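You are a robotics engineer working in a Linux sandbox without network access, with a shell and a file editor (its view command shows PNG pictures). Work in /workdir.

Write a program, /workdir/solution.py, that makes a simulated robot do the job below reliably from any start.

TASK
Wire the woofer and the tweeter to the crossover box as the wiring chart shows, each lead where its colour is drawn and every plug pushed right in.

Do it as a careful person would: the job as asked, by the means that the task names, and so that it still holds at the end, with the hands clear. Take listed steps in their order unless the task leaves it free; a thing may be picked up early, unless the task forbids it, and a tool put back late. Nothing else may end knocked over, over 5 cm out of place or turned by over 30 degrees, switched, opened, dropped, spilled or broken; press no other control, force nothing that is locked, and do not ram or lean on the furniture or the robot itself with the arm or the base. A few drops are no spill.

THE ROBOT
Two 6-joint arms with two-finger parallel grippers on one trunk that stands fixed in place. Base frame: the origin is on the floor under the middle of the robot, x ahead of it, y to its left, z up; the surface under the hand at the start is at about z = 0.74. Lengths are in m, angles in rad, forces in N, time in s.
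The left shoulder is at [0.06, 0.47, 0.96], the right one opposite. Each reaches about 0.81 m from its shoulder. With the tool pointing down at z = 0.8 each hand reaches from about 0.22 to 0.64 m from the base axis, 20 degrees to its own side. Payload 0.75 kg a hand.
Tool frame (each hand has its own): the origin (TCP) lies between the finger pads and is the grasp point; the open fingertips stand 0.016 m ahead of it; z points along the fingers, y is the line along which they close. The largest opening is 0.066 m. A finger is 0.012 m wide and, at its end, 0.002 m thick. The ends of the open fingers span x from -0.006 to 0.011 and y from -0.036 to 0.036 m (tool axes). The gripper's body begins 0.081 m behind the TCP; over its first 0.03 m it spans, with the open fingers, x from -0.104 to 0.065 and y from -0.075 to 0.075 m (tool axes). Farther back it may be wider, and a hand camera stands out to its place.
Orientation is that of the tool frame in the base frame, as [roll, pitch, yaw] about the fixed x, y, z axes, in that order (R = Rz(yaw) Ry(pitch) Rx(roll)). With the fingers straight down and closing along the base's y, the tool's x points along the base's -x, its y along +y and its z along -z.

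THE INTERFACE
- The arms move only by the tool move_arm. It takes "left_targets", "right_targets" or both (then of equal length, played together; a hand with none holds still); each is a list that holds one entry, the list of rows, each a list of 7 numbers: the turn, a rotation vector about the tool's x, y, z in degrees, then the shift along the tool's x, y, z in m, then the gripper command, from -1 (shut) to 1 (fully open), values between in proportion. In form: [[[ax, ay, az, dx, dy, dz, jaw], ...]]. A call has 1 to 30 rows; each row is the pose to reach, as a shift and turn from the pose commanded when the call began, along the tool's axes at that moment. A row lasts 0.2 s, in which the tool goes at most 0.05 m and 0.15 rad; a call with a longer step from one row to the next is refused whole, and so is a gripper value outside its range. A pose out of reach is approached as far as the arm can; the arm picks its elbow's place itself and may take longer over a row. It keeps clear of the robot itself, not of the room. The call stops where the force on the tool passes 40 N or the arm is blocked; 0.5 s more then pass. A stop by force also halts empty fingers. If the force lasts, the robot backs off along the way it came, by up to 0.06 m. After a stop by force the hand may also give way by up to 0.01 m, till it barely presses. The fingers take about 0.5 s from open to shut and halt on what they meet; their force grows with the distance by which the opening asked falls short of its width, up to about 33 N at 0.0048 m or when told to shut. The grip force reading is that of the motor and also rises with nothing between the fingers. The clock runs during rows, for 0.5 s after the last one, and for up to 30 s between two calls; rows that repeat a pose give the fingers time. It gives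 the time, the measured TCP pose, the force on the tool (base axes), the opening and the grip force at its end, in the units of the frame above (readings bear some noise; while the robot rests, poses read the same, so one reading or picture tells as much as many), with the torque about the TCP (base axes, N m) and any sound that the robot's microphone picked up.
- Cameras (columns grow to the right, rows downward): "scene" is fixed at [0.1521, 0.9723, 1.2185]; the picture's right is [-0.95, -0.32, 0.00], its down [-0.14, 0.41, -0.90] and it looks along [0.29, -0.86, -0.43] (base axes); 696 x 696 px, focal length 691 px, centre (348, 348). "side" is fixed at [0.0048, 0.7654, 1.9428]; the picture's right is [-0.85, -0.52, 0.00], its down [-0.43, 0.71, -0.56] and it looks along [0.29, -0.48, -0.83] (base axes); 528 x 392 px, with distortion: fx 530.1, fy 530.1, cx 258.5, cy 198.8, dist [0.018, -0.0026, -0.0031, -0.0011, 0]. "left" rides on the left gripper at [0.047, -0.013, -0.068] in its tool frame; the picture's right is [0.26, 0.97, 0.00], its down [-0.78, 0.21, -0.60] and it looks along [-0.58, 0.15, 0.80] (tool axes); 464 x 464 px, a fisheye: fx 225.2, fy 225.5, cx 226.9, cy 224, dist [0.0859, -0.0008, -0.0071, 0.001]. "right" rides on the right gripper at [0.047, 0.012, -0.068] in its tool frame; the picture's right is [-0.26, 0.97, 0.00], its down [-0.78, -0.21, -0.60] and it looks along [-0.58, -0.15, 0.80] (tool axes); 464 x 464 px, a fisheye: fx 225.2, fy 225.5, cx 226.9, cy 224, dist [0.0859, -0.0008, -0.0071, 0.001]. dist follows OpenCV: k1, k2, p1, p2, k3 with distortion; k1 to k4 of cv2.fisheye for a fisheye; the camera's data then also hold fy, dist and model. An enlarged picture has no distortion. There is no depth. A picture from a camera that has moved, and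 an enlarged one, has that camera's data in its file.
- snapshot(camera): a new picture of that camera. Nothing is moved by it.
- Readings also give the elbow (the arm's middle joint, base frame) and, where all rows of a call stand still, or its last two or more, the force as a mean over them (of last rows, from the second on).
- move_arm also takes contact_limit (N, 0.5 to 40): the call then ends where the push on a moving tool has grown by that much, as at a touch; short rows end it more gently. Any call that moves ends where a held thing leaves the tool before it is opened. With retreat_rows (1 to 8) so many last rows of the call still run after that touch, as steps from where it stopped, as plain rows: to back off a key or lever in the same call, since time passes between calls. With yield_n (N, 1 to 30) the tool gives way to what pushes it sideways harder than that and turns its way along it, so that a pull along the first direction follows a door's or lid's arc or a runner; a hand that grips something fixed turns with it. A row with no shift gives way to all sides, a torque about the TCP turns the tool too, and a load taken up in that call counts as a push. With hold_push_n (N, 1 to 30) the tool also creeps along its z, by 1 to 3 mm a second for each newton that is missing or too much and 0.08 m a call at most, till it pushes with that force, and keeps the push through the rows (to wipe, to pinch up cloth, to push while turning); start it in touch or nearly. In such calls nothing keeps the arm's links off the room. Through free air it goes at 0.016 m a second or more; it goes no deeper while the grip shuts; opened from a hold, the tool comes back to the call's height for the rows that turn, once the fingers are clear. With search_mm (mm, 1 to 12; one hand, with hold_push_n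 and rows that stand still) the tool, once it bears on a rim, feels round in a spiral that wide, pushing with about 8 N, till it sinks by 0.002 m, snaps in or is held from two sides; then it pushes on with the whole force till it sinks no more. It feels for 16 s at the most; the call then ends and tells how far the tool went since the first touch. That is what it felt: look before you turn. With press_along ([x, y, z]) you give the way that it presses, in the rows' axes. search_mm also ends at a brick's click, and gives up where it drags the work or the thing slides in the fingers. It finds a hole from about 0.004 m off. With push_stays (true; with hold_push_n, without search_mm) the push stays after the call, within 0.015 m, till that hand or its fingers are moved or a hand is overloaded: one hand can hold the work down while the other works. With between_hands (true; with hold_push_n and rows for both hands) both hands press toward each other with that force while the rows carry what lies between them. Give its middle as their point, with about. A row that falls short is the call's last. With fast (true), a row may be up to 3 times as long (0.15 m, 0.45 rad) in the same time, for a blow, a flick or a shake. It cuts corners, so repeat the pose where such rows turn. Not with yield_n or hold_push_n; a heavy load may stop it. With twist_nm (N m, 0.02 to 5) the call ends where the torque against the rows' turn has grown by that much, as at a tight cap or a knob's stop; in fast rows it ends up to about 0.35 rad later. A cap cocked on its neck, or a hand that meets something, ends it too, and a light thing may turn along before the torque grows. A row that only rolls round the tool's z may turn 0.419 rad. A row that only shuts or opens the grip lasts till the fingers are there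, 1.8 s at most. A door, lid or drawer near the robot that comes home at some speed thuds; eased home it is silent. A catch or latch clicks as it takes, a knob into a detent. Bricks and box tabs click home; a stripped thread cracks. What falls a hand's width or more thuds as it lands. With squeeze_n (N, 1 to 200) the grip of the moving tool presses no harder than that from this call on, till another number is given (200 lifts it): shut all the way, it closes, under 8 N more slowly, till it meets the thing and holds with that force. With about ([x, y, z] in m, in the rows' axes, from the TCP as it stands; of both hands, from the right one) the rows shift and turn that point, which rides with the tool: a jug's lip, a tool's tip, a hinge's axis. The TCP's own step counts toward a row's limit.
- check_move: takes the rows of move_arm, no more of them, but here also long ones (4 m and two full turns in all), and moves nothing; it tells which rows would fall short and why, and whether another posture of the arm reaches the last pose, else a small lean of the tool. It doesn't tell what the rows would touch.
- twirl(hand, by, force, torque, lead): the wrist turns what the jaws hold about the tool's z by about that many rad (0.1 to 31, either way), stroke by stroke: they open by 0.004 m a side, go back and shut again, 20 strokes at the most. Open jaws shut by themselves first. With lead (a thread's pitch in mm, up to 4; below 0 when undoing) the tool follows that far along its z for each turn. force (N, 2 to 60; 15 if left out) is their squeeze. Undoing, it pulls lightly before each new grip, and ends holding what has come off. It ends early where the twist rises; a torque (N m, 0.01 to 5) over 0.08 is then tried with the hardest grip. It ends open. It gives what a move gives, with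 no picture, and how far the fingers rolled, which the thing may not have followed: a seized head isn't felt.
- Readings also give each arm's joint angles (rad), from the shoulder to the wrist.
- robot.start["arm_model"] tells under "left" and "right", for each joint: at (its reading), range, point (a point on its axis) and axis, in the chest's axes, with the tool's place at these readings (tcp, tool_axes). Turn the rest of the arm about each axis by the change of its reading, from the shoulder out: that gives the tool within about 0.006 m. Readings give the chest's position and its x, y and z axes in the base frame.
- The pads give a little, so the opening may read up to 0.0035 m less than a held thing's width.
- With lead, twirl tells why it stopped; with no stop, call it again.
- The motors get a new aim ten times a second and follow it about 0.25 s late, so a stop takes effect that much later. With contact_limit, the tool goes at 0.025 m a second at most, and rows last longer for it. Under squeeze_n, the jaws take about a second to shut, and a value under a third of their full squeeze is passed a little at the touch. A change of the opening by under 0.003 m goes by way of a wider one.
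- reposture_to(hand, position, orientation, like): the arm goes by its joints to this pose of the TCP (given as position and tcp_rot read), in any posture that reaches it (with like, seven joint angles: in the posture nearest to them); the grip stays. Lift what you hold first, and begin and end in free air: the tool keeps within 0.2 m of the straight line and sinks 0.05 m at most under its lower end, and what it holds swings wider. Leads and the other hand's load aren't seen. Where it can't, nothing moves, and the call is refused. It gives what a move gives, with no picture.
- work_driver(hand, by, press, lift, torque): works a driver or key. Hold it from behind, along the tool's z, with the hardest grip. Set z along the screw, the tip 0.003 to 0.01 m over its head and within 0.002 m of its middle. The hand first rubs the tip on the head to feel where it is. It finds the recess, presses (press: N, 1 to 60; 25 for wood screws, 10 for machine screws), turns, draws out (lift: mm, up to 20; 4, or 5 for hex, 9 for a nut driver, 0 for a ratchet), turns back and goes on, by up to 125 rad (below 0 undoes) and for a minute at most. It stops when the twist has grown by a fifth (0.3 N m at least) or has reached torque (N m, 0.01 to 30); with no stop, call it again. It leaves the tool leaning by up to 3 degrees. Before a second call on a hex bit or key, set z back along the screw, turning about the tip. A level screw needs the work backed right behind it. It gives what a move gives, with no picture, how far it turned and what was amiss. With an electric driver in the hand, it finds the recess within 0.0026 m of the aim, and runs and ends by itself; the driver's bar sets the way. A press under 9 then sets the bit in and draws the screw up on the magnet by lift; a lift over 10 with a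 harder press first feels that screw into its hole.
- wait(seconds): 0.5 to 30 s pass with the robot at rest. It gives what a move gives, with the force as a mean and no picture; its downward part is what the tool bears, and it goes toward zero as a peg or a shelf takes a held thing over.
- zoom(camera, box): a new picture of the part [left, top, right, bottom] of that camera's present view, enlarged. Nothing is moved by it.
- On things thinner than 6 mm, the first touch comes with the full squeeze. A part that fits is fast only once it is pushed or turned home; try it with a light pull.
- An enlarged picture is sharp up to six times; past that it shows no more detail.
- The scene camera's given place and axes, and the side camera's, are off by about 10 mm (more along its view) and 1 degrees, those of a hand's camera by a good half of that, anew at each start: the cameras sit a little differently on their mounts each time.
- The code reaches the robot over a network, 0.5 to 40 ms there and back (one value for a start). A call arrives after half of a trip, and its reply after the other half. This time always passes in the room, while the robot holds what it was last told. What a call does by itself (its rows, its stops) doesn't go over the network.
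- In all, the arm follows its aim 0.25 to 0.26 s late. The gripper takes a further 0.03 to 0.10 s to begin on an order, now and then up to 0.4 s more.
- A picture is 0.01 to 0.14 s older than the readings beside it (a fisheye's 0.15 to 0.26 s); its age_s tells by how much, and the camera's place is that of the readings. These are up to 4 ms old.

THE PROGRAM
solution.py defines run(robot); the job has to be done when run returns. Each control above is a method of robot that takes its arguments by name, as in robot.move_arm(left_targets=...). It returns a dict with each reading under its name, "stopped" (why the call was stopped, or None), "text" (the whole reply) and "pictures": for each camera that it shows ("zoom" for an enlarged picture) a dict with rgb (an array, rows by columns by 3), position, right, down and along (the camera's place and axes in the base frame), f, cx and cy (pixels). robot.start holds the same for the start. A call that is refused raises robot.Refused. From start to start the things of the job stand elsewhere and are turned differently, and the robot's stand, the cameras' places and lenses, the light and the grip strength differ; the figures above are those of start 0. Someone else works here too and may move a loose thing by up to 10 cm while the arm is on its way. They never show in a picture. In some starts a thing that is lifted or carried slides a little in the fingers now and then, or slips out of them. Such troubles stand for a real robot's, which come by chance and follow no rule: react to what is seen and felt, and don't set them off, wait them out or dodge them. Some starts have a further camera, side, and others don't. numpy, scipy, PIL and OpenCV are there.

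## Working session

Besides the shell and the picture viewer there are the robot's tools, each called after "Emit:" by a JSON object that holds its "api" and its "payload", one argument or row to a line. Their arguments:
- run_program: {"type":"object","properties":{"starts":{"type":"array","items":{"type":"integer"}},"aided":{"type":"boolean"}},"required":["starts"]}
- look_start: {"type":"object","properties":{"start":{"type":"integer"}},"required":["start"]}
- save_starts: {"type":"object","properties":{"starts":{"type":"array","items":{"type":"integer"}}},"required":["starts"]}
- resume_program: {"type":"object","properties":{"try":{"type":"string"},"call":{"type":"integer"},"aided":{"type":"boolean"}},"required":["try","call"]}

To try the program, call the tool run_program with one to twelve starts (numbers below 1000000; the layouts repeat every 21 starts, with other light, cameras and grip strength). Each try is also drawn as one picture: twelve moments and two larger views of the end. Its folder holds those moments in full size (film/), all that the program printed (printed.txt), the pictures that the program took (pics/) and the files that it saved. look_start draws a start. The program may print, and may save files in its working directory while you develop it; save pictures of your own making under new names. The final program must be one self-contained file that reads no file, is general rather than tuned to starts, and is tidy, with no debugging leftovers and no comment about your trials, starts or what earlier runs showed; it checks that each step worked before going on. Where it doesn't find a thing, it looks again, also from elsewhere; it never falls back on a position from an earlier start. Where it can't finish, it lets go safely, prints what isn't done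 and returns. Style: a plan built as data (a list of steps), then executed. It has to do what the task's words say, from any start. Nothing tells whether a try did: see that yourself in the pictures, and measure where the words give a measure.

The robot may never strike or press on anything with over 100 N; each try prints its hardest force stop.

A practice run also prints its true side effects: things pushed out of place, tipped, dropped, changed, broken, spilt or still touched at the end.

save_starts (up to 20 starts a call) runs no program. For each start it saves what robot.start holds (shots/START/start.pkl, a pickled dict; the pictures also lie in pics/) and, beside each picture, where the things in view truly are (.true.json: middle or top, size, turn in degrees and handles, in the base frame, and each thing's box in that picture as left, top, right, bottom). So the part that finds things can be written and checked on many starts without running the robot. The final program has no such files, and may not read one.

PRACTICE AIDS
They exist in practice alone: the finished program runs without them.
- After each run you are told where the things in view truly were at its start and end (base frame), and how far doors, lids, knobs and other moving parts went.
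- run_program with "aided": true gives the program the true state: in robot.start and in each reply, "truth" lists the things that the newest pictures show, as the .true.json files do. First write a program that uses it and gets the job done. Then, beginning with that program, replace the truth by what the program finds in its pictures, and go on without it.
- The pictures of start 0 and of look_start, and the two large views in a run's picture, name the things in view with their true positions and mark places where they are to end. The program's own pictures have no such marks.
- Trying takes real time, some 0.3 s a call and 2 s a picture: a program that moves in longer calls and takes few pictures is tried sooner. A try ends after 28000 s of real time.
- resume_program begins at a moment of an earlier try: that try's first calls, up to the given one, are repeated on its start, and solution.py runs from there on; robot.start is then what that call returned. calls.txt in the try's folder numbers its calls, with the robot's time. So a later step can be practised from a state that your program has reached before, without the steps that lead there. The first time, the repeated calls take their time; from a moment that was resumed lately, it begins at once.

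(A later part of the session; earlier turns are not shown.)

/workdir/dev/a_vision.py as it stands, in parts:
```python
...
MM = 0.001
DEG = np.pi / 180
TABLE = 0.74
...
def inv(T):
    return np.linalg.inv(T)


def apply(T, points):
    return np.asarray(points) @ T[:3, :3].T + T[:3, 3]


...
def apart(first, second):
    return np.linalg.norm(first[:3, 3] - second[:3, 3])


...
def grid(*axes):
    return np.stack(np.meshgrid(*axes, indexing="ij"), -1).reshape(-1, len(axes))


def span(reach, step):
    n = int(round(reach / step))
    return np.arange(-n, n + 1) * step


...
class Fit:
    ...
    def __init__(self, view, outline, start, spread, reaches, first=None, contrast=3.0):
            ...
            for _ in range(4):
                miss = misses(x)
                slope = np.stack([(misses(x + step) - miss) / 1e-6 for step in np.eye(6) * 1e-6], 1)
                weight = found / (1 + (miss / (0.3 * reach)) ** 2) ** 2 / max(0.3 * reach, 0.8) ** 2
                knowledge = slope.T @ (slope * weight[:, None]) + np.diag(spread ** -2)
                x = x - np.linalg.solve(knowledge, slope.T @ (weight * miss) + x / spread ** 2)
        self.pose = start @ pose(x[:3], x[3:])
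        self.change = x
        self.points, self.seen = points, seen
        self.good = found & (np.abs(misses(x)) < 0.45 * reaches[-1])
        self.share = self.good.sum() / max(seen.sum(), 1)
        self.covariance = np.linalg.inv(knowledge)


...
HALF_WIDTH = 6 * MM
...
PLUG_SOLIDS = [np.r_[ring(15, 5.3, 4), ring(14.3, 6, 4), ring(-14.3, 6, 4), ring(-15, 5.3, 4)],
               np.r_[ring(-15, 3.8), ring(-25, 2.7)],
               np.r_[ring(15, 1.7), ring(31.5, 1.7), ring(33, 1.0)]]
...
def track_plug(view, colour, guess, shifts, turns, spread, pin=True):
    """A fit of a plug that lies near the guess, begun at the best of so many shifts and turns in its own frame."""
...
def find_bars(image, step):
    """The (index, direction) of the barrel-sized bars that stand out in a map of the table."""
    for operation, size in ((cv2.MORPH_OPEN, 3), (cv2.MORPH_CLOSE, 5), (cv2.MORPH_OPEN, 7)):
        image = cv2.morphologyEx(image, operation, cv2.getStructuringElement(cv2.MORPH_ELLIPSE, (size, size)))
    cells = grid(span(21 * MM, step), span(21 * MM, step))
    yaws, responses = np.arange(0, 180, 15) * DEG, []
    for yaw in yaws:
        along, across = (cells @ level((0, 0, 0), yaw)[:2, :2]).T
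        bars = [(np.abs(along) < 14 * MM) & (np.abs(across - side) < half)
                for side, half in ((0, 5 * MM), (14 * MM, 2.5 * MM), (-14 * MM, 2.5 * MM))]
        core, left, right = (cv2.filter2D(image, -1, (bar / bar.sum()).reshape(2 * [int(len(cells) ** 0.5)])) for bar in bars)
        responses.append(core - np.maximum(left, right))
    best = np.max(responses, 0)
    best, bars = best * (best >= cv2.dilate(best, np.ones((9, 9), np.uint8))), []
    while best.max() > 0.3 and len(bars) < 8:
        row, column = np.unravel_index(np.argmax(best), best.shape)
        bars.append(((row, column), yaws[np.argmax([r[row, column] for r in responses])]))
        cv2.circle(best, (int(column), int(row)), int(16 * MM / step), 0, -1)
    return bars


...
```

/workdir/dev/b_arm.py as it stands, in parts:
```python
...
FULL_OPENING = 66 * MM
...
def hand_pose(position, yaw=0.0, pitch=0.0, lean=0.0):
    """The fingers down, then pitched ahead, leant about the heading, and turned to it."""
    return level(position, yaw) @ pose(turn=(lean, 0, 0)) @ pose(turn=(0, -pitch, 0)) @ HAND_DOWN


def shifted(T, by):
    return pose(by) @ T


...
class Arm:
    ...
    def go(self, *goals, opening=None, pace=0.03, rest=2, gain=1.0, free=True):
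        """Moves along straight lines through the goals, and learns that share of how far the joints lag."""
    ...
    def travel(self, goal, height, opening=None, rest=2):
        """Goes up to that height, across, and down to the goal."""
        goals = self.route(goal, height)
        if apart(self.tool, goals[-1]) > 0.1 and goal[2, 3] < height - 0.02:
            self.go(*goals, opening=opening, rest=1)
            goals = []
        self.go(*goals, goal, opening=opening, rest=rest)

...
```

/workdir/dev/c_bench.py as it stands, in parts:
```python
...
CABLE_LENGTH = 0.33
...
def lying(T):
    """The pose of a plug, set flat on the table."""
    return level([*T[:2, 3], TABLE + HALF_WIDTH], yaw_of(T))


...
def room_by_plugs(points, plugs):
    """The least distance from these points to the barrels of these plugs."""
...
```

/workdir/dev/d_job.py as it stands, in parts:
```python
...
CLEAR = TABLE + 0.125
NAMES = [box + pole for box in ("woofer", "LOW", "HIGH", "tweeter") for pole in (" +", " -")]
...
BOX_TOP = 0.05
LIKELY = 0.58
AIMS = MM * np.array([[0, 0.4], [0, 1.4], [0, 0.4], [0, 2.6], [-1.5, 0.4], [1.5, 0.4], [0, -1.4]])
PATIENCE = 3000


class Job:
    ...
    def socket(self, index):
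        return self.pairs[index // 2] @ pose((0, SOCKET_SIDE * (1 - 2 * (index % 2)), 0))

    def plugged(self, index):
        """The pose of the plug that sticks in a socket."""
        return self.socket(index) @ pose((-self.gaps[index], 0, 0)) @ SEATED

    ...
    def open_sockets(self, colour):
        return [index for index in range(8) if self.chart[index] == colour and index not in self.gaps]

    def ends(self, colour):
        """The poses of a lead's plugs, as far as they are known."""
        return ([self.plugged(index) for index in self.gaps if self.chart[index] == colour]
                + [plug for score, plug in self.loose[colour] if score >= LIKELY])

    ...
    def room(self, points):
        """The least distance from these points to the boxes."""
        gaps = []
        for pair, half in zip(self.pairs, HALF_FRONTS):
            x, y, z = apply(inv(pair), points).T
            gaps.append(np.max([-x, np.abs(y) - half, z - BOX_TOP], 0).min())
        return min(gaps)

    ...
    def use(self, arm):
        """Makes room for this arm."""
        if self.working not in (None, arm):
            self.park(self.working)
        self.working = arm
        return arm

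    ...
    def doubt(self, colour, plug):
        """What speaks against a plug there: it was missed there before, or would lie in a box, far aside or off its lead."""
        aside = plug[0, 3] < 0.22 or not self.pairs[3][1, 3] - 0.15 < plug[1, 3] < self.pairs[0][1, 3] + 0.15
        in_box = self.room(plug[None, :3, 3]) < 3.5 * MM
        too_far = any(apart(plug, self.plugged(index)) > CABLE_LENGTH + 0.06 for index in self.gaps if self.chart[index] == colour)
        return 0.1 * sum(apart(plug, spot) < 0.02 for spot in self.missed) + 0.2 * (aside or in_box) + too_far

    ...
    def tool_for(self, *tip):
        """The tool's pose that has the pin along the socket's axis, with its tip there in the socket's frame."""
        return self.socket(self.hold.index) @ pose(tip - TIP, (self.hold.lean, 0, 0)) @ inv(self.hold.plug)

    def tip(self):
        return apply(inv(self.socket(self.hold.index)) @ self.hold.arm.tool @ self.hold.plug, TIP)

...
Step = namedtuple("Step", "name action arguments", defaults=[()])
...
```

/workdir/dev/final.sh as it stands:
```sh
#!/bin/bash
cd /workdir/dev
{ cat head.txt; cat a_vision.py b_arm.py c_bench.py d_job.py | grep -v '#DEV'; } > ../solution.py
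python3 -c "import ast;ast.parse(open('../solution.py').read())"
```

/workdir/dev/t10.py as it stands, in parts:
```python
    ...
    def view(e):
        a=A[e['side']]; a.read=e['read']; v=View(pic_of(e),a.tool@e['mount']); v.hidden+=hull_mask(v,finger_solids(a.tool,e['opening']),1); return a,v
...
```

```bash
cd /workdir/dev && sed -n 381,729p d_job.py; cat z_dev.py; cat x_exp7.py
```

```text
                self.missed.append(plug)
            elif len(self.loose[colour]) == len(self.open_sockets(colour)) and apart(self.plug_for(index), plug) < 0.03:
                return self.plug_for(index)
        raise Trouble(f"the {colour} plug could not be made out")

    def follow_plug(self, arm, colour, plug, reach):
        """The pose of a plug on the table, and its view from close by. It may lie tilted, turned or under another lead."""
        view = arm.look(plug[:3, 3], 0.075 + 2 * reach)
        near = (grid(span(reach, MM), span(reach, MM), [0]), grid([0], [0], span(9 * DEG, 3 * DEG)),
                [reach, reach, 1.2 * MM, 3 * DEG, 1.5 * DEG, 6 * DEG])
        fit = track_plug(view, colour, plug, *near)
        if fit.share < 0.75:
            wide = track_plug(view, colour, lying(plug), grid(span(12 * MM, 1.5 * MM), span(12 * MM, 1.5 * MM), [0, 4 * MM]),
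                              grid([0], span(14 * DEG, 7 * DEG), span(30 * DEG, 5 * DEG)),
                              [12 * MM, 12 * MM, 3 * MM, 3 * DEG, 10 * DEG, 20 * DEG])
            fit = wide if wide.share > fit.share + 0.08 else fit
        if fit.share < 0.62:
            between_leads = copy(view)
            between_leads.hidden = view.hidden + cv2.dilate(other_leads(view, colour), np.ones((7, 7), np.uint8))
            covered = track_plug(between_leads, colour, plug, *near)
            fit = covered if covered.share > 0.65 and covered.good.sum() >= 9 else fit
        note("fit", what="follow", fits=[(fit.pose, fit.points, fit.good, fit.seen)], share=fit.share, change=fit.change, pose=fit.pose, colour=colour)  #DEV
        if fit.share < 0.5:
            raise Trouble(f"the {colour} plug is not where it lay")
        return fit.pose, view

    def way_back(self, view, plug, index):
        """The shift that gets a plug out from under other leads, short of pulling on a plugged one that it would drag."""
        length = np.clip(plug[0, 3] - self.socket(index)[0, 3] + 0.21, 0, 0.048)
        points = MM * np.r_[grid(span(36, 1), [0], [4]), grid(np.arange(-10, 0), span(10, 2), [4])]
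        pixels, ahead = view.project(apply(plug, points)), points[:, 0] > 8 * MM
        for colour in {self.chart[other] for other in self.gaps} - {self.chart[index]}:
            slack = CABLE_LENGTH - sum(apart(plug, end @ pose((-TAIL, 0, 0))) for end in self.ends(colour))
            shows = np.nan_to_num(sample(view.tint(colour) * (view.hidden < 0.5), pixels))
            if slack > 0 and shows[~ahead].max() >= max(0.5, shows[ahead].max()):
                length = min(length, max(0, slack - 0.03) / 1.6)
        return -length * (plug[:3, 0] if plug[0, 0] > 0.5 else np.eye(3)[0])

    def grasp(self, plug, hold):
        """Takes a plug off the table. The fingers come down shut, so that no other lead gets between them."""
        arm, colour = self.use(hold.arm), self.chart[hold.index]
        note("hold", index=hold.index, cost=hold.cost, side=hold.arm.side, plug=hold.plug, lean=hold.lean, skew=hold.skew, opening=hold.opening, at=plug)  #DEV
        if hold.cost > 4:
            raise Trouble(f"no hand can take the {colour} plug as it lies")
        arm.travel(drawn_up(hold.tool_at(plug), 0.07), CLEAR, 2 * MM)
        arm.go(drawn_up(hold.tool_at(plug), 0.019), pace=0.015, rest=1)
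        arm.grip(hold.opening)
        seen, view = self.follow_plug(arm, colour, plug, 8 * MM)
        arm.go(drawn_up(hold.tool_at(lying(seen)), 0.014), rest=2 * (hold.opening < AJAR))
        for _ in range(4):
            tool, sag = hold.tool_at(lying(seen)), arm.sag
            if abs(yaw_of(inv(plug) @ seen)) > 12 * DEG and self.room(hand_points(tool, hold.opening)) < 0:
                raise Trouble(f"the {colour} plug has been turned")
            arm.go(tool, pace=0.007, free=False)
            landed = arm.force[2] > 6
            if landed:
                arm.relax(sag)
            seen, view = self.follow_plug(arm, colour, seen, 4 * MM)
            miss = (inv(lying(seen)) @ arm.tool @ hold.taken)[:3, 3]
            if np.all(np.abs(miss) < MM * np.array([2.5, 2.5, 3.5 if landed else 1.8])):
                break
        if np.abs(miss).max() > 5 * MM:
            raise Trouble(f"the fingers do not get round the {colour} plug")
        self.hold, hold.plug = hold, squared_up(inv(arm.tool) @ seen)
        arm.grip(0)
        if arm.opening < 2 * MM:
            raise Trouble(f"the fingers have missed the {colour} plug")
        self.loose[colour] = [entry for entry in self.loose[colour] if entry[1] is not plug]
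        back = self.way_back(view, lying(seen), hold.index)
        note("back", back=back)  #DEV
        corners = [shifted(arm.tool, share * back + (0, 0, up)) for share, up in ((0.12, 0.004), (0.85, 0.008), (1, 0.045))]
        arm.go(corners[0], pace=0.012, rest=0, gain=0, free=False)
        self.carry(corners[1:], pace=0.012)

    def put_down(self, spot):
        arm, colour = self.hold.arm, self.chart[self.hold.index]
        tool = spot @ inv(self.hold.taken)
        arm.go(shifted(tool, (0, 0, np.clip(arm.tool[2, 3] - tool[2, 3], 0.005, 0.03))), rest=1)
        arm.go(shifted(tool, (0, 0, 2 * MM)), pace=0.008, rest=0)
        self.hold = None
        self.loose[colour] = (self.loose[colour] + [(LIKELY, spot)])[:len(self.open_sockets(colour))]
        arm.grip(AJAR)
        arm.go(drawn_up(arm.tool, 0.05), pace=0.015, rest=0)

    def carry(self, corners, pace=0.03):
        """Carries the plug in the hand a little at a time. If a lead pulls at it, goes back and puts it down."""
        hold, arm, path = self.hold, self.hold.arm, [self.hold.arm.tool]
        for corner in corners:
            if not np.allclose(corner, path[-1]):
                path += between(path[-1], corner, 0.025, 0.4)
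        for count, tool in enumerate(path[1:]):
            arm.go(tool, pace=pace, rest=0, free=False)
            note("tug", tug=arm.tug, force=arm.force)  #DEV
            if arm.tug > 4 + 1.5 * self.snags[hold.index]:
                self.snags[hold.index] += 1
                passed = [T for T in path[:count] if self.on_bench((T @ hold.taken)[None, :3, 3], 0.06)]
                slack = (path[:1] + passed)[-1]
                arm.go(slack, free=False)
                self.put_down(lying(slack @ hold.taken))
                raise Trouble(f"a lead pulls at the {self.chart[hold.index]} plug")

    def lay_down(self, foreseen=()):
        """Lays the plug in the hand at a free place."""
        hold, arm = self.hold, self.hold.arm
        if self.tip()[0] > -0.03:
            arm.go(arm.tool @ pose(-0.035 * hold.plug[:3, 0]), pace=0.012, rest=0)
        spot = self.free_spot(hold, foreseen)
        note("lay", spot=spot, at=arm.tool @ hold.plug)  #DEV
        self.laid.append(spot)
        self.carry(arm.route(spot @ inv(hold.taken), TABLE + 0.085))
        self.put_down(spot)

    def check_hold(self):
        """Sees that the plug is in the hand, and how it sits there."""
        arm, colour = self.hold.arm, self.chart[self.hold.index]
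        if not 9 * MM < arm.opening < 14.5 * MM:
            raise Trouble(f"the fingers are {arm.opening / MM:.0f} mm apart, which is not the width of a plug")
        guess = arm.tool @ squared_up(self.hold.plug)
        view = arm.look(apply(guess, (3 * MM, 0, 0)), 0.07)
        fit = fit_plug(view, colour, guess, [1.5 * MM, 0.3 * MM, 0.7 * MM, 2 * DEG, 1.5 * DEG, 0.7 * DEG])
        if fit.share < 0.75 or abs(fit.change[4]) > 2.5 * DEG:
            fit = track_plug(view, colour, guess, grid(span(8 * MM, MM), [0], span(3 * MM, MM)),
                             grid([0], span(25 * DEG, 5 * DEG), [0]), [4 * MM, 0.3 * MM, 1.5 * MM, 2 * DEG, 8 * DEG, 0.7 * DEG])
        note("fit", what="hold", fits=[(fit.pose, fit.points, fit.good, fit.seen)], held=inv(arm.tool) @ fit.pose, share=fit.share, cov=fit.covariance, change=fit.change, pose=fit.pose, colour=colour)  #DEV
        if fit.share < 0.5:
            raise Trouble(f"the {colour} plug does not show between the fingers as it should")
        if unit(fit.pose[:3, 3] - view.place[:3, 3]) @ fit.pose[:3, 0] > np.cos(18 * DEG):
            raise Trouble(f"the {colour} plug sits too steeply in the fingers")
        self.hold.plug = inv(arm.tool) @ fit.pose
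        if self.crossings[self.hold.index] < 3 and covered_share(view, colour, fit.pose) > 0.33:
            self.crossings[self.hold.index] += 1
            self.fumbles[self.hold.index] = 0
            raise Trouble(f"another lead has got between the fingers with the {colour} plug")

    def take(self, index):
        """Takes the plug for a socket. One that lies badly, or has just been fumbled, is first moved to a better place."""
        plug, holds = self.come_over(index), self.socket_holds(index)
        self.fumbles[index] += 1
        for moves in range(2):
            fumbled = moves == 0 and self.fumbles[index] % 2 == 0
            if fumbled or self.best_hold(plug, holds).cost > easiest(holds).cost + 1.5 + moves:
                self.grasp(plug, self.moving_hold(plug, index))
                self.lay_down()
                plug = self.come_over(index)
        self.grasp(plug, self.best_hold(plug, holds))
        self.check_hold()
        if abs((inv(self.hold.taken) @ self.hold.plug)[0, 3]) > 7 * MM:
            raise Trouble(f"the fingers hold the {self.chart[index]} plug too near an end")
        self.fumbles[index] = 0

    # ------------------------------------------------------------ plugging in

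    def tool_for(self, *tip):
        """The tool's pose that has the pin along the socket's axis, with its tip there in the socket's frame."""
        return self.socket(self.hold.index) @ pose(tip - TIP, (self.hold.lean, 0, 0)) @ inv(self.hold.plug)

    def tip(self):
        return apply(inv(self.socket(self.hold.index)) @ self.hold.arm.tool @ self.hold.plug, TIP)

    def finger_room(self, tool):
        return self.room(hand_points(tool, 2 * HALF_WIDTH))

    def run_up(self, depths, aim):
        """Steps along the axis through free air.

        Gives the way that shoulder and elbow mostly turn meanwhile, and the force that their friction then shows.
        """
        arm, forces = self.hold.arm, {}
        for depth in depths:
            arm.go(self.tool_for(depth, *aim), pace=0.006, gain=0.7)
            note("step", what="run", tip=self.tip(), force=arm.force)  #DEV
            forces.setdefault(tuple(arm.heading[1:3]), []).append(arm.force)
        heading = max(forces, key=lambda heading: len(forces[heading]))
        return heading, np.mean(forces[heading][-3:], 0)

    def push(self, aim, heading, drag):
        """Pushes the plug in step by step till it has snapped home, giving way sideways once the pin is in.

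        Gives how much of the pin is thought to show then, or None if the pin has met the socket's rim.
        """
        arm, axes = self.hold.arm, self.socket(self.hold.index)[:3, :3]
        sag, tip, load, owed, since_snap = arm.sag, self.tip(), np.zeros(3), 0, 0
        try:
            for _ in range(30):
                entered = tip[0] > 4 * MM
                if entered and tuple(arm.heading[1:3]) == heading:
                    arm.give_way(axes @ (np.clip(load, -5, 5) * (0, 0.9, 1.3)))
                arm.go(self.tool_for(tip[0] + 2.5 * MM, *(tip[1:] if entered else aim)), pace=0.006, gain=0.8, free=False)
                gained, tip = self.tip()[0] - tip[0], self.tip()
                load = axes.T @ (arm.force - drag)
                owed += 2.5 * MM - gained
                since_snap += since_snap > 0 or "snap" in (arm.reply.get("heard") or "")
                note("step", what="push", tip=tip, force=load, owed=owed)  #DEV
                if since_snap > 3 or (since_snap > 1 and load[0] < -12):
                    break
                if since_snap == 0 and tip[0] < 7 * MM and owed > (5.5 if tip[0] < 3.2 * MM else 10) * MM:
                    return None
                too_hard = load[0] < -26 or np.linalg.norm(arm.force) > (30 if tip[0] > PIN else 33)
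                if too_hard or (since_snap == 0 and tip[0] > PIN + 7 * MM) or self.finger_room(arm.tool) < 0:
                    break
            return 0 if since_snap else max(2 * MM, PIN - tip[0])
        finally:
            arm.relax(sag)

    def put_in(self):
        arm, index = self.hold.arm, self.hold.index
        self.carry(arm.route(self.tool_for(-0.035, 0, 0.075), CLEAR))
        for aim in AIMS:
            arm.go(self.tool_for(-0.022, 0, 0.075), self.tool_for(0.002, 0, 0.075))
            self.sight_pair(arm, index)
            arm.go(self.tool_for(-0.024, 0, 0.065), self.tool_for(-0.03, *aim), self.tool_for(-0.02, *aim), pace=0.02)
            self.check_hold()
            half_in = self.tool_for(PIN / 2, 0, 0)
            if self.finger_room(half_in) < 2 * MM or arm.strain(half_in) > self.hold.cost + 1:
                raise Trouble(f"the {self.chart[index]} plug has slid too far in the fingers")
            heading, drag = self.run_up(MM * np.array([-14, -9, -5, -2]), aim)
            self.gaps[index] = PIN / 2
            gap = self.push(aim, heading, drag)
            if gap is not None:
                return self.leave(gap)
            arm.go(self.tool_for(-0.02, *self.tip()[1:]), pace=0.008, rest=0)
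            del self.gaps[index]
        raise Trouble(f"the {self.chart[index]} plug does not find the socket {NAMES[index]}")

    def leave(self, gap):
        """Lets go of a plug in its socket, and looks how far it is in."""
        arm, index = self.hold.arm, self.hold.index
        self.hold, self.gaps[index] = None, gap
        arm.grip(AJAR)
        arm.go(shifted(arm.tool, (-0.004, 0, 0.025)), pace=0.015, rest=0)
        arm.go(shifted(arm.tool, (-0.002, 0, 0.035)), opening=FULL_OPENING, rest=3)
        self.measure_gap(self.sight_pair(arm, index), index)

    def take_in_socket(self, index):
        """Takes hold of a plug that sticks in its socket; gives what the run-up to it has shown."""
        hold, depth = easiest(self.socket_holds(index)), PIN - self.gaps[index]
        arm, self.hold = self.use(hold.arm), hold
        arm.travel(self.tool_for(depth - 0.012, 0, 0.03), CLEAR - 0.02, AJAR, rest=1)
        arm.go(self.tool_for(depth - 0.012, 0, 0), pace=0.01, rest=0)
        heading, drag = self.run_up(depth + MM * np.array([-7, -3, 0]), (0, 0))
        hold.plug = hold.plug @ pose((depth - self.tip()[0], 0, 0))
        arm.grip(0)
        return heading, drag

    def press_home(self, index):
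        self.presses[index] += 1
        gap = self.push((0, 0), *self.take_in_socket(index))
        self.leave(self.gaps[index] if gap is None else gap)

    def pull_out(self, index):
        """Draws a plug that will not go right in out again, and lays it down."""
        self.presses[index] = 0
        self.take_in_socket(index)
        self.hold.arm.go(self.tool_for(-0.02, 0, 0), pace=0.004)
        self.check_hold()
        del self.gaps[index]
        self.lay_down()

    # ------------------------------------------------------------ the steps

    def connect(self, index):
        """Sees to it that the plug which the chart shows at a socket is right in."""
        if self.sticks_out(index):
            self.inspect(index)
        if self.gaps.get(index, 0) > 2 * MM and self.presses[index] >= 4:
            self.pull_out(index)
        if index not in self.gaps:
            self.take(index)
            self.put_in()
        for _ in range(2):
            if self.sticks_out(index):
                self.press_home(index)
        if not self.is_home(index):
            raise Trouble(f"the {self.chart[index]} plug is not right in the socket {NAMES[index]}")

    def foresee(self, index, earlier):
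        """The lines of the other leads that get laid anew by wiring the earlier sockets."""
        ends = [self.socket(end) @ SEATED if end in (*earlier, *self.gaps) else self.plug_for(end) for end in range(8)]
        colours = {self.chart[end] for end in earlier if end not in self.gaps} - {self.chart[index]}
        return [lead_line(*(T for T, own in zip(ends, self.chart) if own == colour)) for colour in colours]

    def make_way(self, index, earlier):
        """Moves the plug for a socket aside if wiring the earlier sockets would lay a lead on it."""
        if index in self.gaps or all(end in self.gaps for end in earlier):
            return
        plug = self.come_over(index)
        foreseen = self.foresee(index, earlier)
        if clearance(plug, foreseen) < 0.034:
            self.grasp(plug, self.moving_hold(plug, index))
            self.lay_down(foreseen)

    def wiring_steps(self):
        lies = [self.plug_for(index) for index in range(8)]
        order = wiring_order(self.chart, lies, [self.socket(index) @ SEATED for index in range(8)])

        def threatened(index, earlier):
            return clearance(lies[index], self.foresee(index, earlier)) < 0.05

        waiting = {index: order[:rank] for rank, index in enumerate(order) if threatened(index, order[:rank])}
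        steps = []
        for rank, index in enumerate(order):
            for other in [other for other in waiting if threatened(other, order[:rank + 1])]:
                steps.append(Step(f"the plug for {NAMES[other]} out of the way", self.make_way, (other, waiting.pop(other))))
            steps.append(Step(f"the {self.chart[index]} plug in {NAMES[index]}", self.connect, (index,)))
        return steps


# ---------------------------------------------------------------- the plan

Step = namedtuple("Step", "name action arguments", defaults=[()])


def execute(job, plan, tries):
    """Runs the steps, each up to so many times; gives those that did not work."""
    failed, troubles = [], (Trouble, job.robot.Refused, ValueError, cv2.error)
    for step in plan:
        for _ in range(tries if job.time < PATIENCE else 1):
            try:
                note("step", what="begin", name=step.name)  #DEV
                step.action(*step.arguments)
                break
            except troubles as trouble:
                print(f"{step.name}: {trouble}")
                note("trouble", text=f"{step.name}: {trouble}")  #DEV
                try:
                    job.let_go()
                except troubles as trouble:
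                    print(f"letting go: {trouble}")
                    note("trouble", text=f"letting go: {trouble}")  #DEV
        else:
            failed.append(step)
    return failed


def run(robot):
    job = Job(robot)
    survey = [Step("the hand cameras", job.calibrate_cameras), Step("the boxes", job.find_boxes),
              Step("the chart", job.read_wiring), Step("the leads", job.find_leads)]
    if not any(execute(job, [step], 3) for step in survey):
        wiring = job.wiring_steps()
        checks = [Step(f"a look at {NAMES[index][:-2]}", job.inspect, (index, index + 1)) for index in (6, 4, 2, 0)]
        for _ in range(3):
            execute(job, wiring, 4)
            execute(job, checks, 2)
            if all(map(job.is_home, range(8))) or job.time > PATIENCE:
                break
    execute(job, [Step("the hands clear", job.clear_hands)], 2)
    undone = [NAMES[index] for index in range(8) if not job.is_home(index)]
    print("Not done: the plugs for " + ", ".join(undone) if undone else "All eight plugs are right in.")

#DEV-BEGIN
import pickle, traceback
from copy import deepcopy
np.set_printoptions(linewidth=200, suppress=True, precision=1)
LOG = []
LAST = {}


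def note(kind, **what):
    if "reply" in what:
        what["truth"] = what["reply"].get("truth")
        what["reply"] = {k: v for k, v in what["reply"].items() if k not in ("pictures", "truth", "arm_model")}
    if "view" in what:
        what.pop("view")
        what.update(pic=LAST["pic"], truth=LAST["truth"])
    LOG.append(dict(kind=kind, call=LAST.get("n", 0), **deepcopy(what)))


class Spy:
    def __init__(self, robot):
        self.r, self.start, self.Refused = robot, robot.start, robot.Refused

    def __getattr__(self, name):
        def call(**kw):
            reply = getattr(self.r, name)(**kw)
            LAST["n"] = LAST.get("n", 0) + 1
            if reply.get("pictures"):
                pic = dict(list(reply["pictures"].values())[0])
                pic["rgb"] = cv2.imencode(".png", pic["rgb"])[1]
                LAST.update(pic=pic, truth=reply.get("truth"))
            return reply
        return call


_run = run


def run(robot):
    note("start", start={k: v for k, v in robot.start.items() if k != "pictures"}, lens={s: {k: v for k, v in robot.start["pictures"][s].items() if k != "rgb"} for s in ("left", "right")})
    try:
        _run(Spy(robot))
    except Exception:
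        print(traceback.format_exc())
    try:
        for cam in ("scene",):
            p = robot.snapshot(camera=cam)
            note("end", truth=p.get("truth"))
    except Exception:
        pass
    pickle.dump(LOG, open("log.pkl", "wb"))
#DEV-END


_ws, _put_in, _go = Job.wiring_steps, Job.put_in, Arm.go
EXP = dict(count=None)


def wiring_steps(self):
    EXP["rng"] = rng = np.random.default_rng(int(self.pairs[0][1, 3] * 1e6))
    order = rng.permutation(8)
    EXP.update(job=self, todo={int(i): ("drop" if k < 3 else "slide") for k, i in enumerate(order[:6])})
    return _ws(self)


def put_in(self):
    EXP["kind"] = EXP["todo"].pop(self.hold.index, None)
    EXP["count"] = int(EXP["rng"].integers(1, 13)) if EXP["kind"] else None
    try:
        _put_in(self)
    finally:
        EXP["count"] = None


def go(self, *a, **k):
    _go(self, *a, **k)
    if EXP["count"] is not None and EXP["job"].hold:
        EXP["count"] -= 1
        if EXP["count"] == 0:
            EXP["count"], job, rng = None, EXP["job"], EXP["rng"]
            if EXP["kind"] == "drop":
                print("drop", job.hold.index, (job.tip() * 1000).round(), "call", LAST["n"])
                self.grip(0.02)
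                self.send([self.command], 3)
                self.jaw = -1.0
                raise Trouble("the held thing left the tool")
            d, p = rng.uniform(-4, 4, 2) * MM * (1, 0.4), rng.uniform(-8, 8) * DEG
            print("slide", job.hold.index, (job.tip() * 1000).round(), (d * 1000).round(1), round(p / DEG), "call", LAST["n"])
            job.hold.plug = job.hold.plug @ pose((d[0], 0, d[1]), (0, p, 0))


Job.wiring_steps, Job.put_in, Arm.go = wiring_steps, put_in, go
```

```bash
cd /workdir/dev && mkdir -p old/034 && cp a_vision.py b_arm.py c_bench.py d_job.py old/034/ && sed -i 's/^        self.points, self.seen = points, seen$/        self.points, self.seen = points, seen  #DEV/' a_vision.py && ./final.sh && python3 lint.py; awk 'length>120 {print FILENAME":"FNR": "length": "$0}' a_vision.py b_arm.py c_bench.py d_job.py | grep -v '#DEV'
```

```text
unused top run
def run
False
a_vision.py:472: 126:         core, left, right = (cv2.filter2D(image, -1, (bar / bar.sum()).reshape(2 * [int(len(cells) ** 0.5)])) for bar in bars)
c_bench.py:63: 123: HAND_BODY = MM * np.array([[x, side * y, -81] for x, y in ((-104, 25), (-20, 75), (20, 75), (65, 25)) for side in (1, -1)])
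c_bench.py:136: 121:     line = np.r_[np.linspace(0, ends[0], 6), np.linspace(ends[0], bend[0], 25), bend, np.linspace(bend[-1], ends[1], 40)]
d_job.py:49: 121:         return [apply(self.plugged(index), solid * [1.05, 1.3, 1.3]) for index in self.gaps for solid in PLUG_SOLIDS[:2]]
d_job.py:109: 122:                 choice.cost += cost + 2 * max(0, 1 - min(self.room(points), room_by_plugs(points, fixed)) / (4 * MM)) ** 2
d_job.py:128: 123:         """A place to lay the plug in the hand, handy for its socket and clear of the other leads, present and foreseen."""
d_job.py:147: 129:         places = grid(self.socket(hold.index)[0, 3] + np.arange(-8, 0) * 0.022, here[1] + span(0.18, 0.02), [TABLE + HALF_WIDTH])
d_job.py:229: 121:                 spot = crossover @ hand_pose((-back, -0.02 * arm.outward, 0.14), (yaw - 5 * arm.outward) * DEG, 35 * DEG)
d_job.py:237: 125:         """What speaks against a plug there: it was missed there before, or would lie in a box, far aside or off its lead."""
d_job.py:240: 131:         too_far = any(apart(plug, self.plugged(index)) > CABLE_LENGTH + 0.06 for index in self.gaps if self.chart[index] == colour)
d_job.py:249: 125:             fresh = [(score - self.doubt(colour, fit.pose), lying(fit.pose)) for seen, score, fit in found if seen == colour]
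d_job.py:252: 129:                 if score > 0.45 and all(np.linalg.norm(apply(inv(other), plug[:3, 3]) / (3, 1, 1)) > 0.011 for _, other in kept):
d_job.py:263: 127:         for x, pitch, places in ((0.31, 12, (0.06, 0.24, 0.42)), (0.38, 20, (0.0, 0.15, 0.33)), (0.27, 2, (0.13, 0.33, 0.53))):
d_job.py:282: 127:         return sorted((plug for _, plug in self.loose[colour]), key=lambda T: -T[1, 3])[self.open_sockets(colour).index(index)]
d_job.py:358: 124:         """Looks at the table about a plug from above and so far to its side, with the hand that is to take it if it can."""
d_job.py:387: 123:         """The pose of a plug on the table, and its view from close by. It may lie tilted, turned or under another lead."""
d_job.py:393: 125:             wide = track_plug(view, colour, lying(plug), grid(span(12 * MM, 1.5 * MM), span(12 * MM, 1.5 * MM), [0, 4 * MM]),
d_job.py:408: 122:         """The shift that gets a plug out from under other leads, short of pulling on a plugged one that it would drag."""
d_job.py:451: 124:         corners = [shifted(arm.tool, share * back + (0, 0, up)) for share, up in ((0.12, 0.004), (0.85, 0.008), (1, 0.045))]
d_job.py:503: 128:                              grid([0], span(25 * DEG, 5 * DEG), [0]), [4 * MM, 0.3 * MM, 1.5 * MM, 2 * DEG, 8 * DEG, 0.7 * DEG])
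d_job.py:516: 123:         """Takes the plug for a socket. One that lies badly, or has just been fumbled, is first moved to a better place."""
d_job.py:568: 122:                 arm.go(self.tool_for(tip[0] + 2.5 * MM, *(tip[1:] if entered else aim)), pace=0.006, gain=0.8, free=False)
d_job.py:683: 125:                 steps.append(Step(f"the plug for {NAMES[other]} out of the way", self.make_way, (other, waiting.pop(other))))
```

```bash
cd /workdir/dev && cat > /tmp/wrap.py <<'EOF'
import re
def sub(fn, pairs):
    s = open(fn).read()
    for a, b in pairs:
        assert s.count(a) == 1, (fn, a, s.count(a))
        s = s.replace(a, b)
    open(fn, "w").write(s)

sub("a_vision.py", [
("""    cells = grid(span(21 * MM, step), span(21 * MM, step))
""", """    axis = span(21 * MM, step)
    cells = grid(axis, axis)
"""),
("(bar / bar.sum()).reshape(2 * [int(len(cells) ** 0.5)]))", "(bar / bar.sum()).reshape(len(axis), -1))"),
])
sub("c_bench.py", [
("""((-104, 25), (-20, 75), (20, 75), (65, 25)) for side in (1, -1)])""",
 """((-104, 25), (-20, 75), (20, 75), (65, 25))
                           for side in (1, -1)])"""),
("""    line = np.r_[np.linspace(0, ends[0], 6), np.linspace(ends[0], bend[0], 25), bend, np.linspace(bend[-1], ends[1], 40)]
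""", """    line = np.r_[np.linspace(0, ends[0], 6), np.linspace(ends[0], bend[0], 25), bend,
                 np.linspace(bend[-1], ends[1], 40)]
"""),
])
sub("d_job.py", [
("""        return [apply(self.plugged(index), solid * [1.05, 1.3, 1.3]) for index in self.gaps for solid in PLUG_SOLIDS[:2]]
""", """        return [apply(self.plugged(index), solid * [1.05, 1.3, 1.3])
                for index in self.gaps for solid in PLUG_SOLIDS[:2]]
"""),
("""                choice.cost += cost + 2 * max(0, 1 - min(self.room(points), room_by_plugs(points, fixed)) / (4 * MM)) ** 2
""", """                room = min(self.room(points), room_by_plugs(points, fixed))
                choice.cost += cost + 2 * max(0, 1 - room / (4 * MM)) ** 2
"""),
('''"""A place to lay the plug in the hand, handy for its socket and clear of the other leads, present and foreseen."""''',
 '''"""A place for the plug in the hand, handy for its socket and clear of other leads, present and foreseen."""'''),
("""        places = grid(self.socket(hold.index)[0, 3] + np.arange(-8, 0) * 0.022, here[1] + span(0.18, 0.02), [TABLE + HALF_WIDTH])
""", """        places = grid(self.socket(hold.index)[0, 3] + np.arange(-8, 0) * 0.022, here[1] + span(0.18, 0.02),
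                      [TABLE + HALF_WIDTH])
"""),
("""                spot = crossover @ hand_pose((-back, -0.02 * arm.outward, 0.14), (yaw - 5 * arm.outward) * DEG, 35 * DEG)
                self.use(arm).travel(spot, CLEAR, FULL_OPENING)
""", """                spot = hand_pose((-back, -0.02 * arm.outward, 0.14), (yaw - 5 * arm.outward) * DEG, 35 * DEG)
                self.use(arm).travel(crossover @ spot, CLEAR, FULL_OPENING)
"""),
('''"""What speaks against a plug there: it was missed there before, or would lie in a box, far aside or off its lead."""''',
 '''"""What speaks against a plug there: it was missed there, or would lie in a box, far aside or off its lead."""'''),
("""        too_far = any(apart(plug, self.plugged(index)) > CABLE_LENGTH + 0.06 for index in self.gaps if self.chart[index] == colour)
""", """        too_far = any(apart(plug, self.plugged(index)) > CABLE_LENGTH + 0.06
                      for index in self.gaps if self.chart[index] == colour)
"""),
("""            fresh = [(score - self.doubt(colour, fit.pose), lying(fit.pose)) for seen, score, fit in found if seen == colour]
""", """            fresh = [(score - self.doubt(colour, fit.pose), lying(fit.pose))
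                     for seen, score, fit in found if seen == colour]
"""),
("""                if score > 0.45 and all(np.linalg.norm(apply(inv(other), plug[:3, 3]) / (3, 1, 1)) > 0.011 for _, other in kept):
""", """                offsets = [apply(inv(other), plug[:3, 3]) for _, other in kept]
                if score > 0.45 and all(np.linalg.norm(offset / (3, 1, 1)) > 0.011 for offset in offsets):
"""),
("""        for x, pitch, places in ((0.31, 12, (0.06, 0.24, 0.42)), (0.38, 20, (0.0, 0.15, 0.33)), (0.27, 2, (0.13, 0.33, 0.53))):
""", """        for x, pitch, places in SWEEPS:
"""),
("""PATIENCE = 3000
""", """# The rows from which the hands look the table over: x, the pitch in degrees, and the places to either side.
SWEEPS = ((0.31, 12, (0.06, 0.24, 0.42)), (0.38, 20, (0.0, 0.15, 0.33)), (0.27, 2, (0.13, 0.33, 0.53)))
PATIENCE = 3000  # s after which no step is repeated
"""),
("""LIKELY = 0.58
AIMS =""", """LIKELY = 0.58  # the score from which a plug counts as found
# Where the pin is aimed, to the left of and above a socket's middle, one try after the other.
AIMS ="""),
("""        return sorted((plug for _, plug in self.loose[colour]), key=lambda T: -T[1, 3])[self.open_sockets(colour).index(index)]
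""", """        plugs = sorted((plug for _, plug in self.loose[colour]), key=lambda T: -T[1, 3])
        return plugs[self.open_sockets(colour).index(index)]
"""),
('''"""Looks at the table about a plug from above and so far to its side, with the hand that is to take it if it can."""''',
 '''"""Looks down at a plug from so far to its side, if possible with the hand that is to take it."""'''),
('''"""The pose of a plug on the table, and its view from close by. It may lie tilted, turned or under another lead."""''',
 '''"""The pose of a plug on the table, and its close view. It may lie tilted, turned or under another lead."""'''),
("""            wide = track_plug(view, colour, lying(plug), grid(span(12 * MM, 1.5 * MM), span(12 * MM, 1.5 * MM), [0, 4 * MM]),
""", """            wide = track_plug(view, colour, lying(plug),
                              grid(span(12 * MM, 1.5 * MM), span(12 * MM, 1.5 * MM), [0, 4 * MM]),
"""),
('''"""The shift that gets a plug out from under other leads, short of pulling on a plugged one that it would drag."""''',
 '''"""The shift that gets a plug out from under other leads, short of drawing a plugged one taut."""'''),
("""        corners = [shifted(arm.tool, share * back + (0, 0, up)) for share, up in ((0.12, 0.004), (0.85, 0.008), (1, 0.045))]
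""", """        corners = [shifted(arm.tool, share * back + (0, 0, up))
                   for share, up in ((0.12, 0.004), (0.85, 0.008), (1, 0.045))]
"""),
("""                             grid([0], span(25 * DEG, 5 * DEG), [0]), [4 * MM, 0.3 * MM, 1.5 * MM, 2 * DEG, 8 * DEG, 0.7 * DEG])
""", """                             grid([0], span(25 * DEG, 5 * DEG), [0]),
                             [4 * MM, 0.3 * MM, 1.5 * MM, 2 * DEG, 8 * DEG, 0.7 * DEG])
"""),
('''"""Takes the plug for a socket. One that lies badly, or has just been fumbled, is first moved to a better place."""''',
 '''"""Takes the plug for a socket. One that lies badly or has just been fumbled is first laid somewhere better."""'''),
("""                arm.go(self.tool_for(tip[0] + 2.5 * MM, *(tip[1:] if entered else aim)), pace=0.006, gain=0.8, free=False)
""", """                deeper = self.tool_for(tip[0] + 2.5 * MM, *(tip[1:] if entered else aim))
                arm.go(deeper, pace=0.006, gain=0.8, free=False)
"""),
("""                steps.append(Step(f"the plug for {NAMES[other]} out of the way", self.make_way, (other, waiting.pop(other))))
""", """                earlier = waiting.pop(other)
                steps.append(Step(f"the plug for {NAMES[other]} out of the way", self.make_way, (other, earlier)))
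"""),
])
EOF
python3 /tmp/wrap.py && ./final.sh && python3 lint.py; awk 'length>120 {print FILENAME":"FNR": "length": "$0}' ../solution.py; wc -l ../solution.py; grep -n "note(" ../solution.py; mkdir -p old/035 && cp a_vision.py b_arm.py c_bench.py d_job.py old/035/
```

```text
unused top run
def run
False
1675 ../solution.py
```

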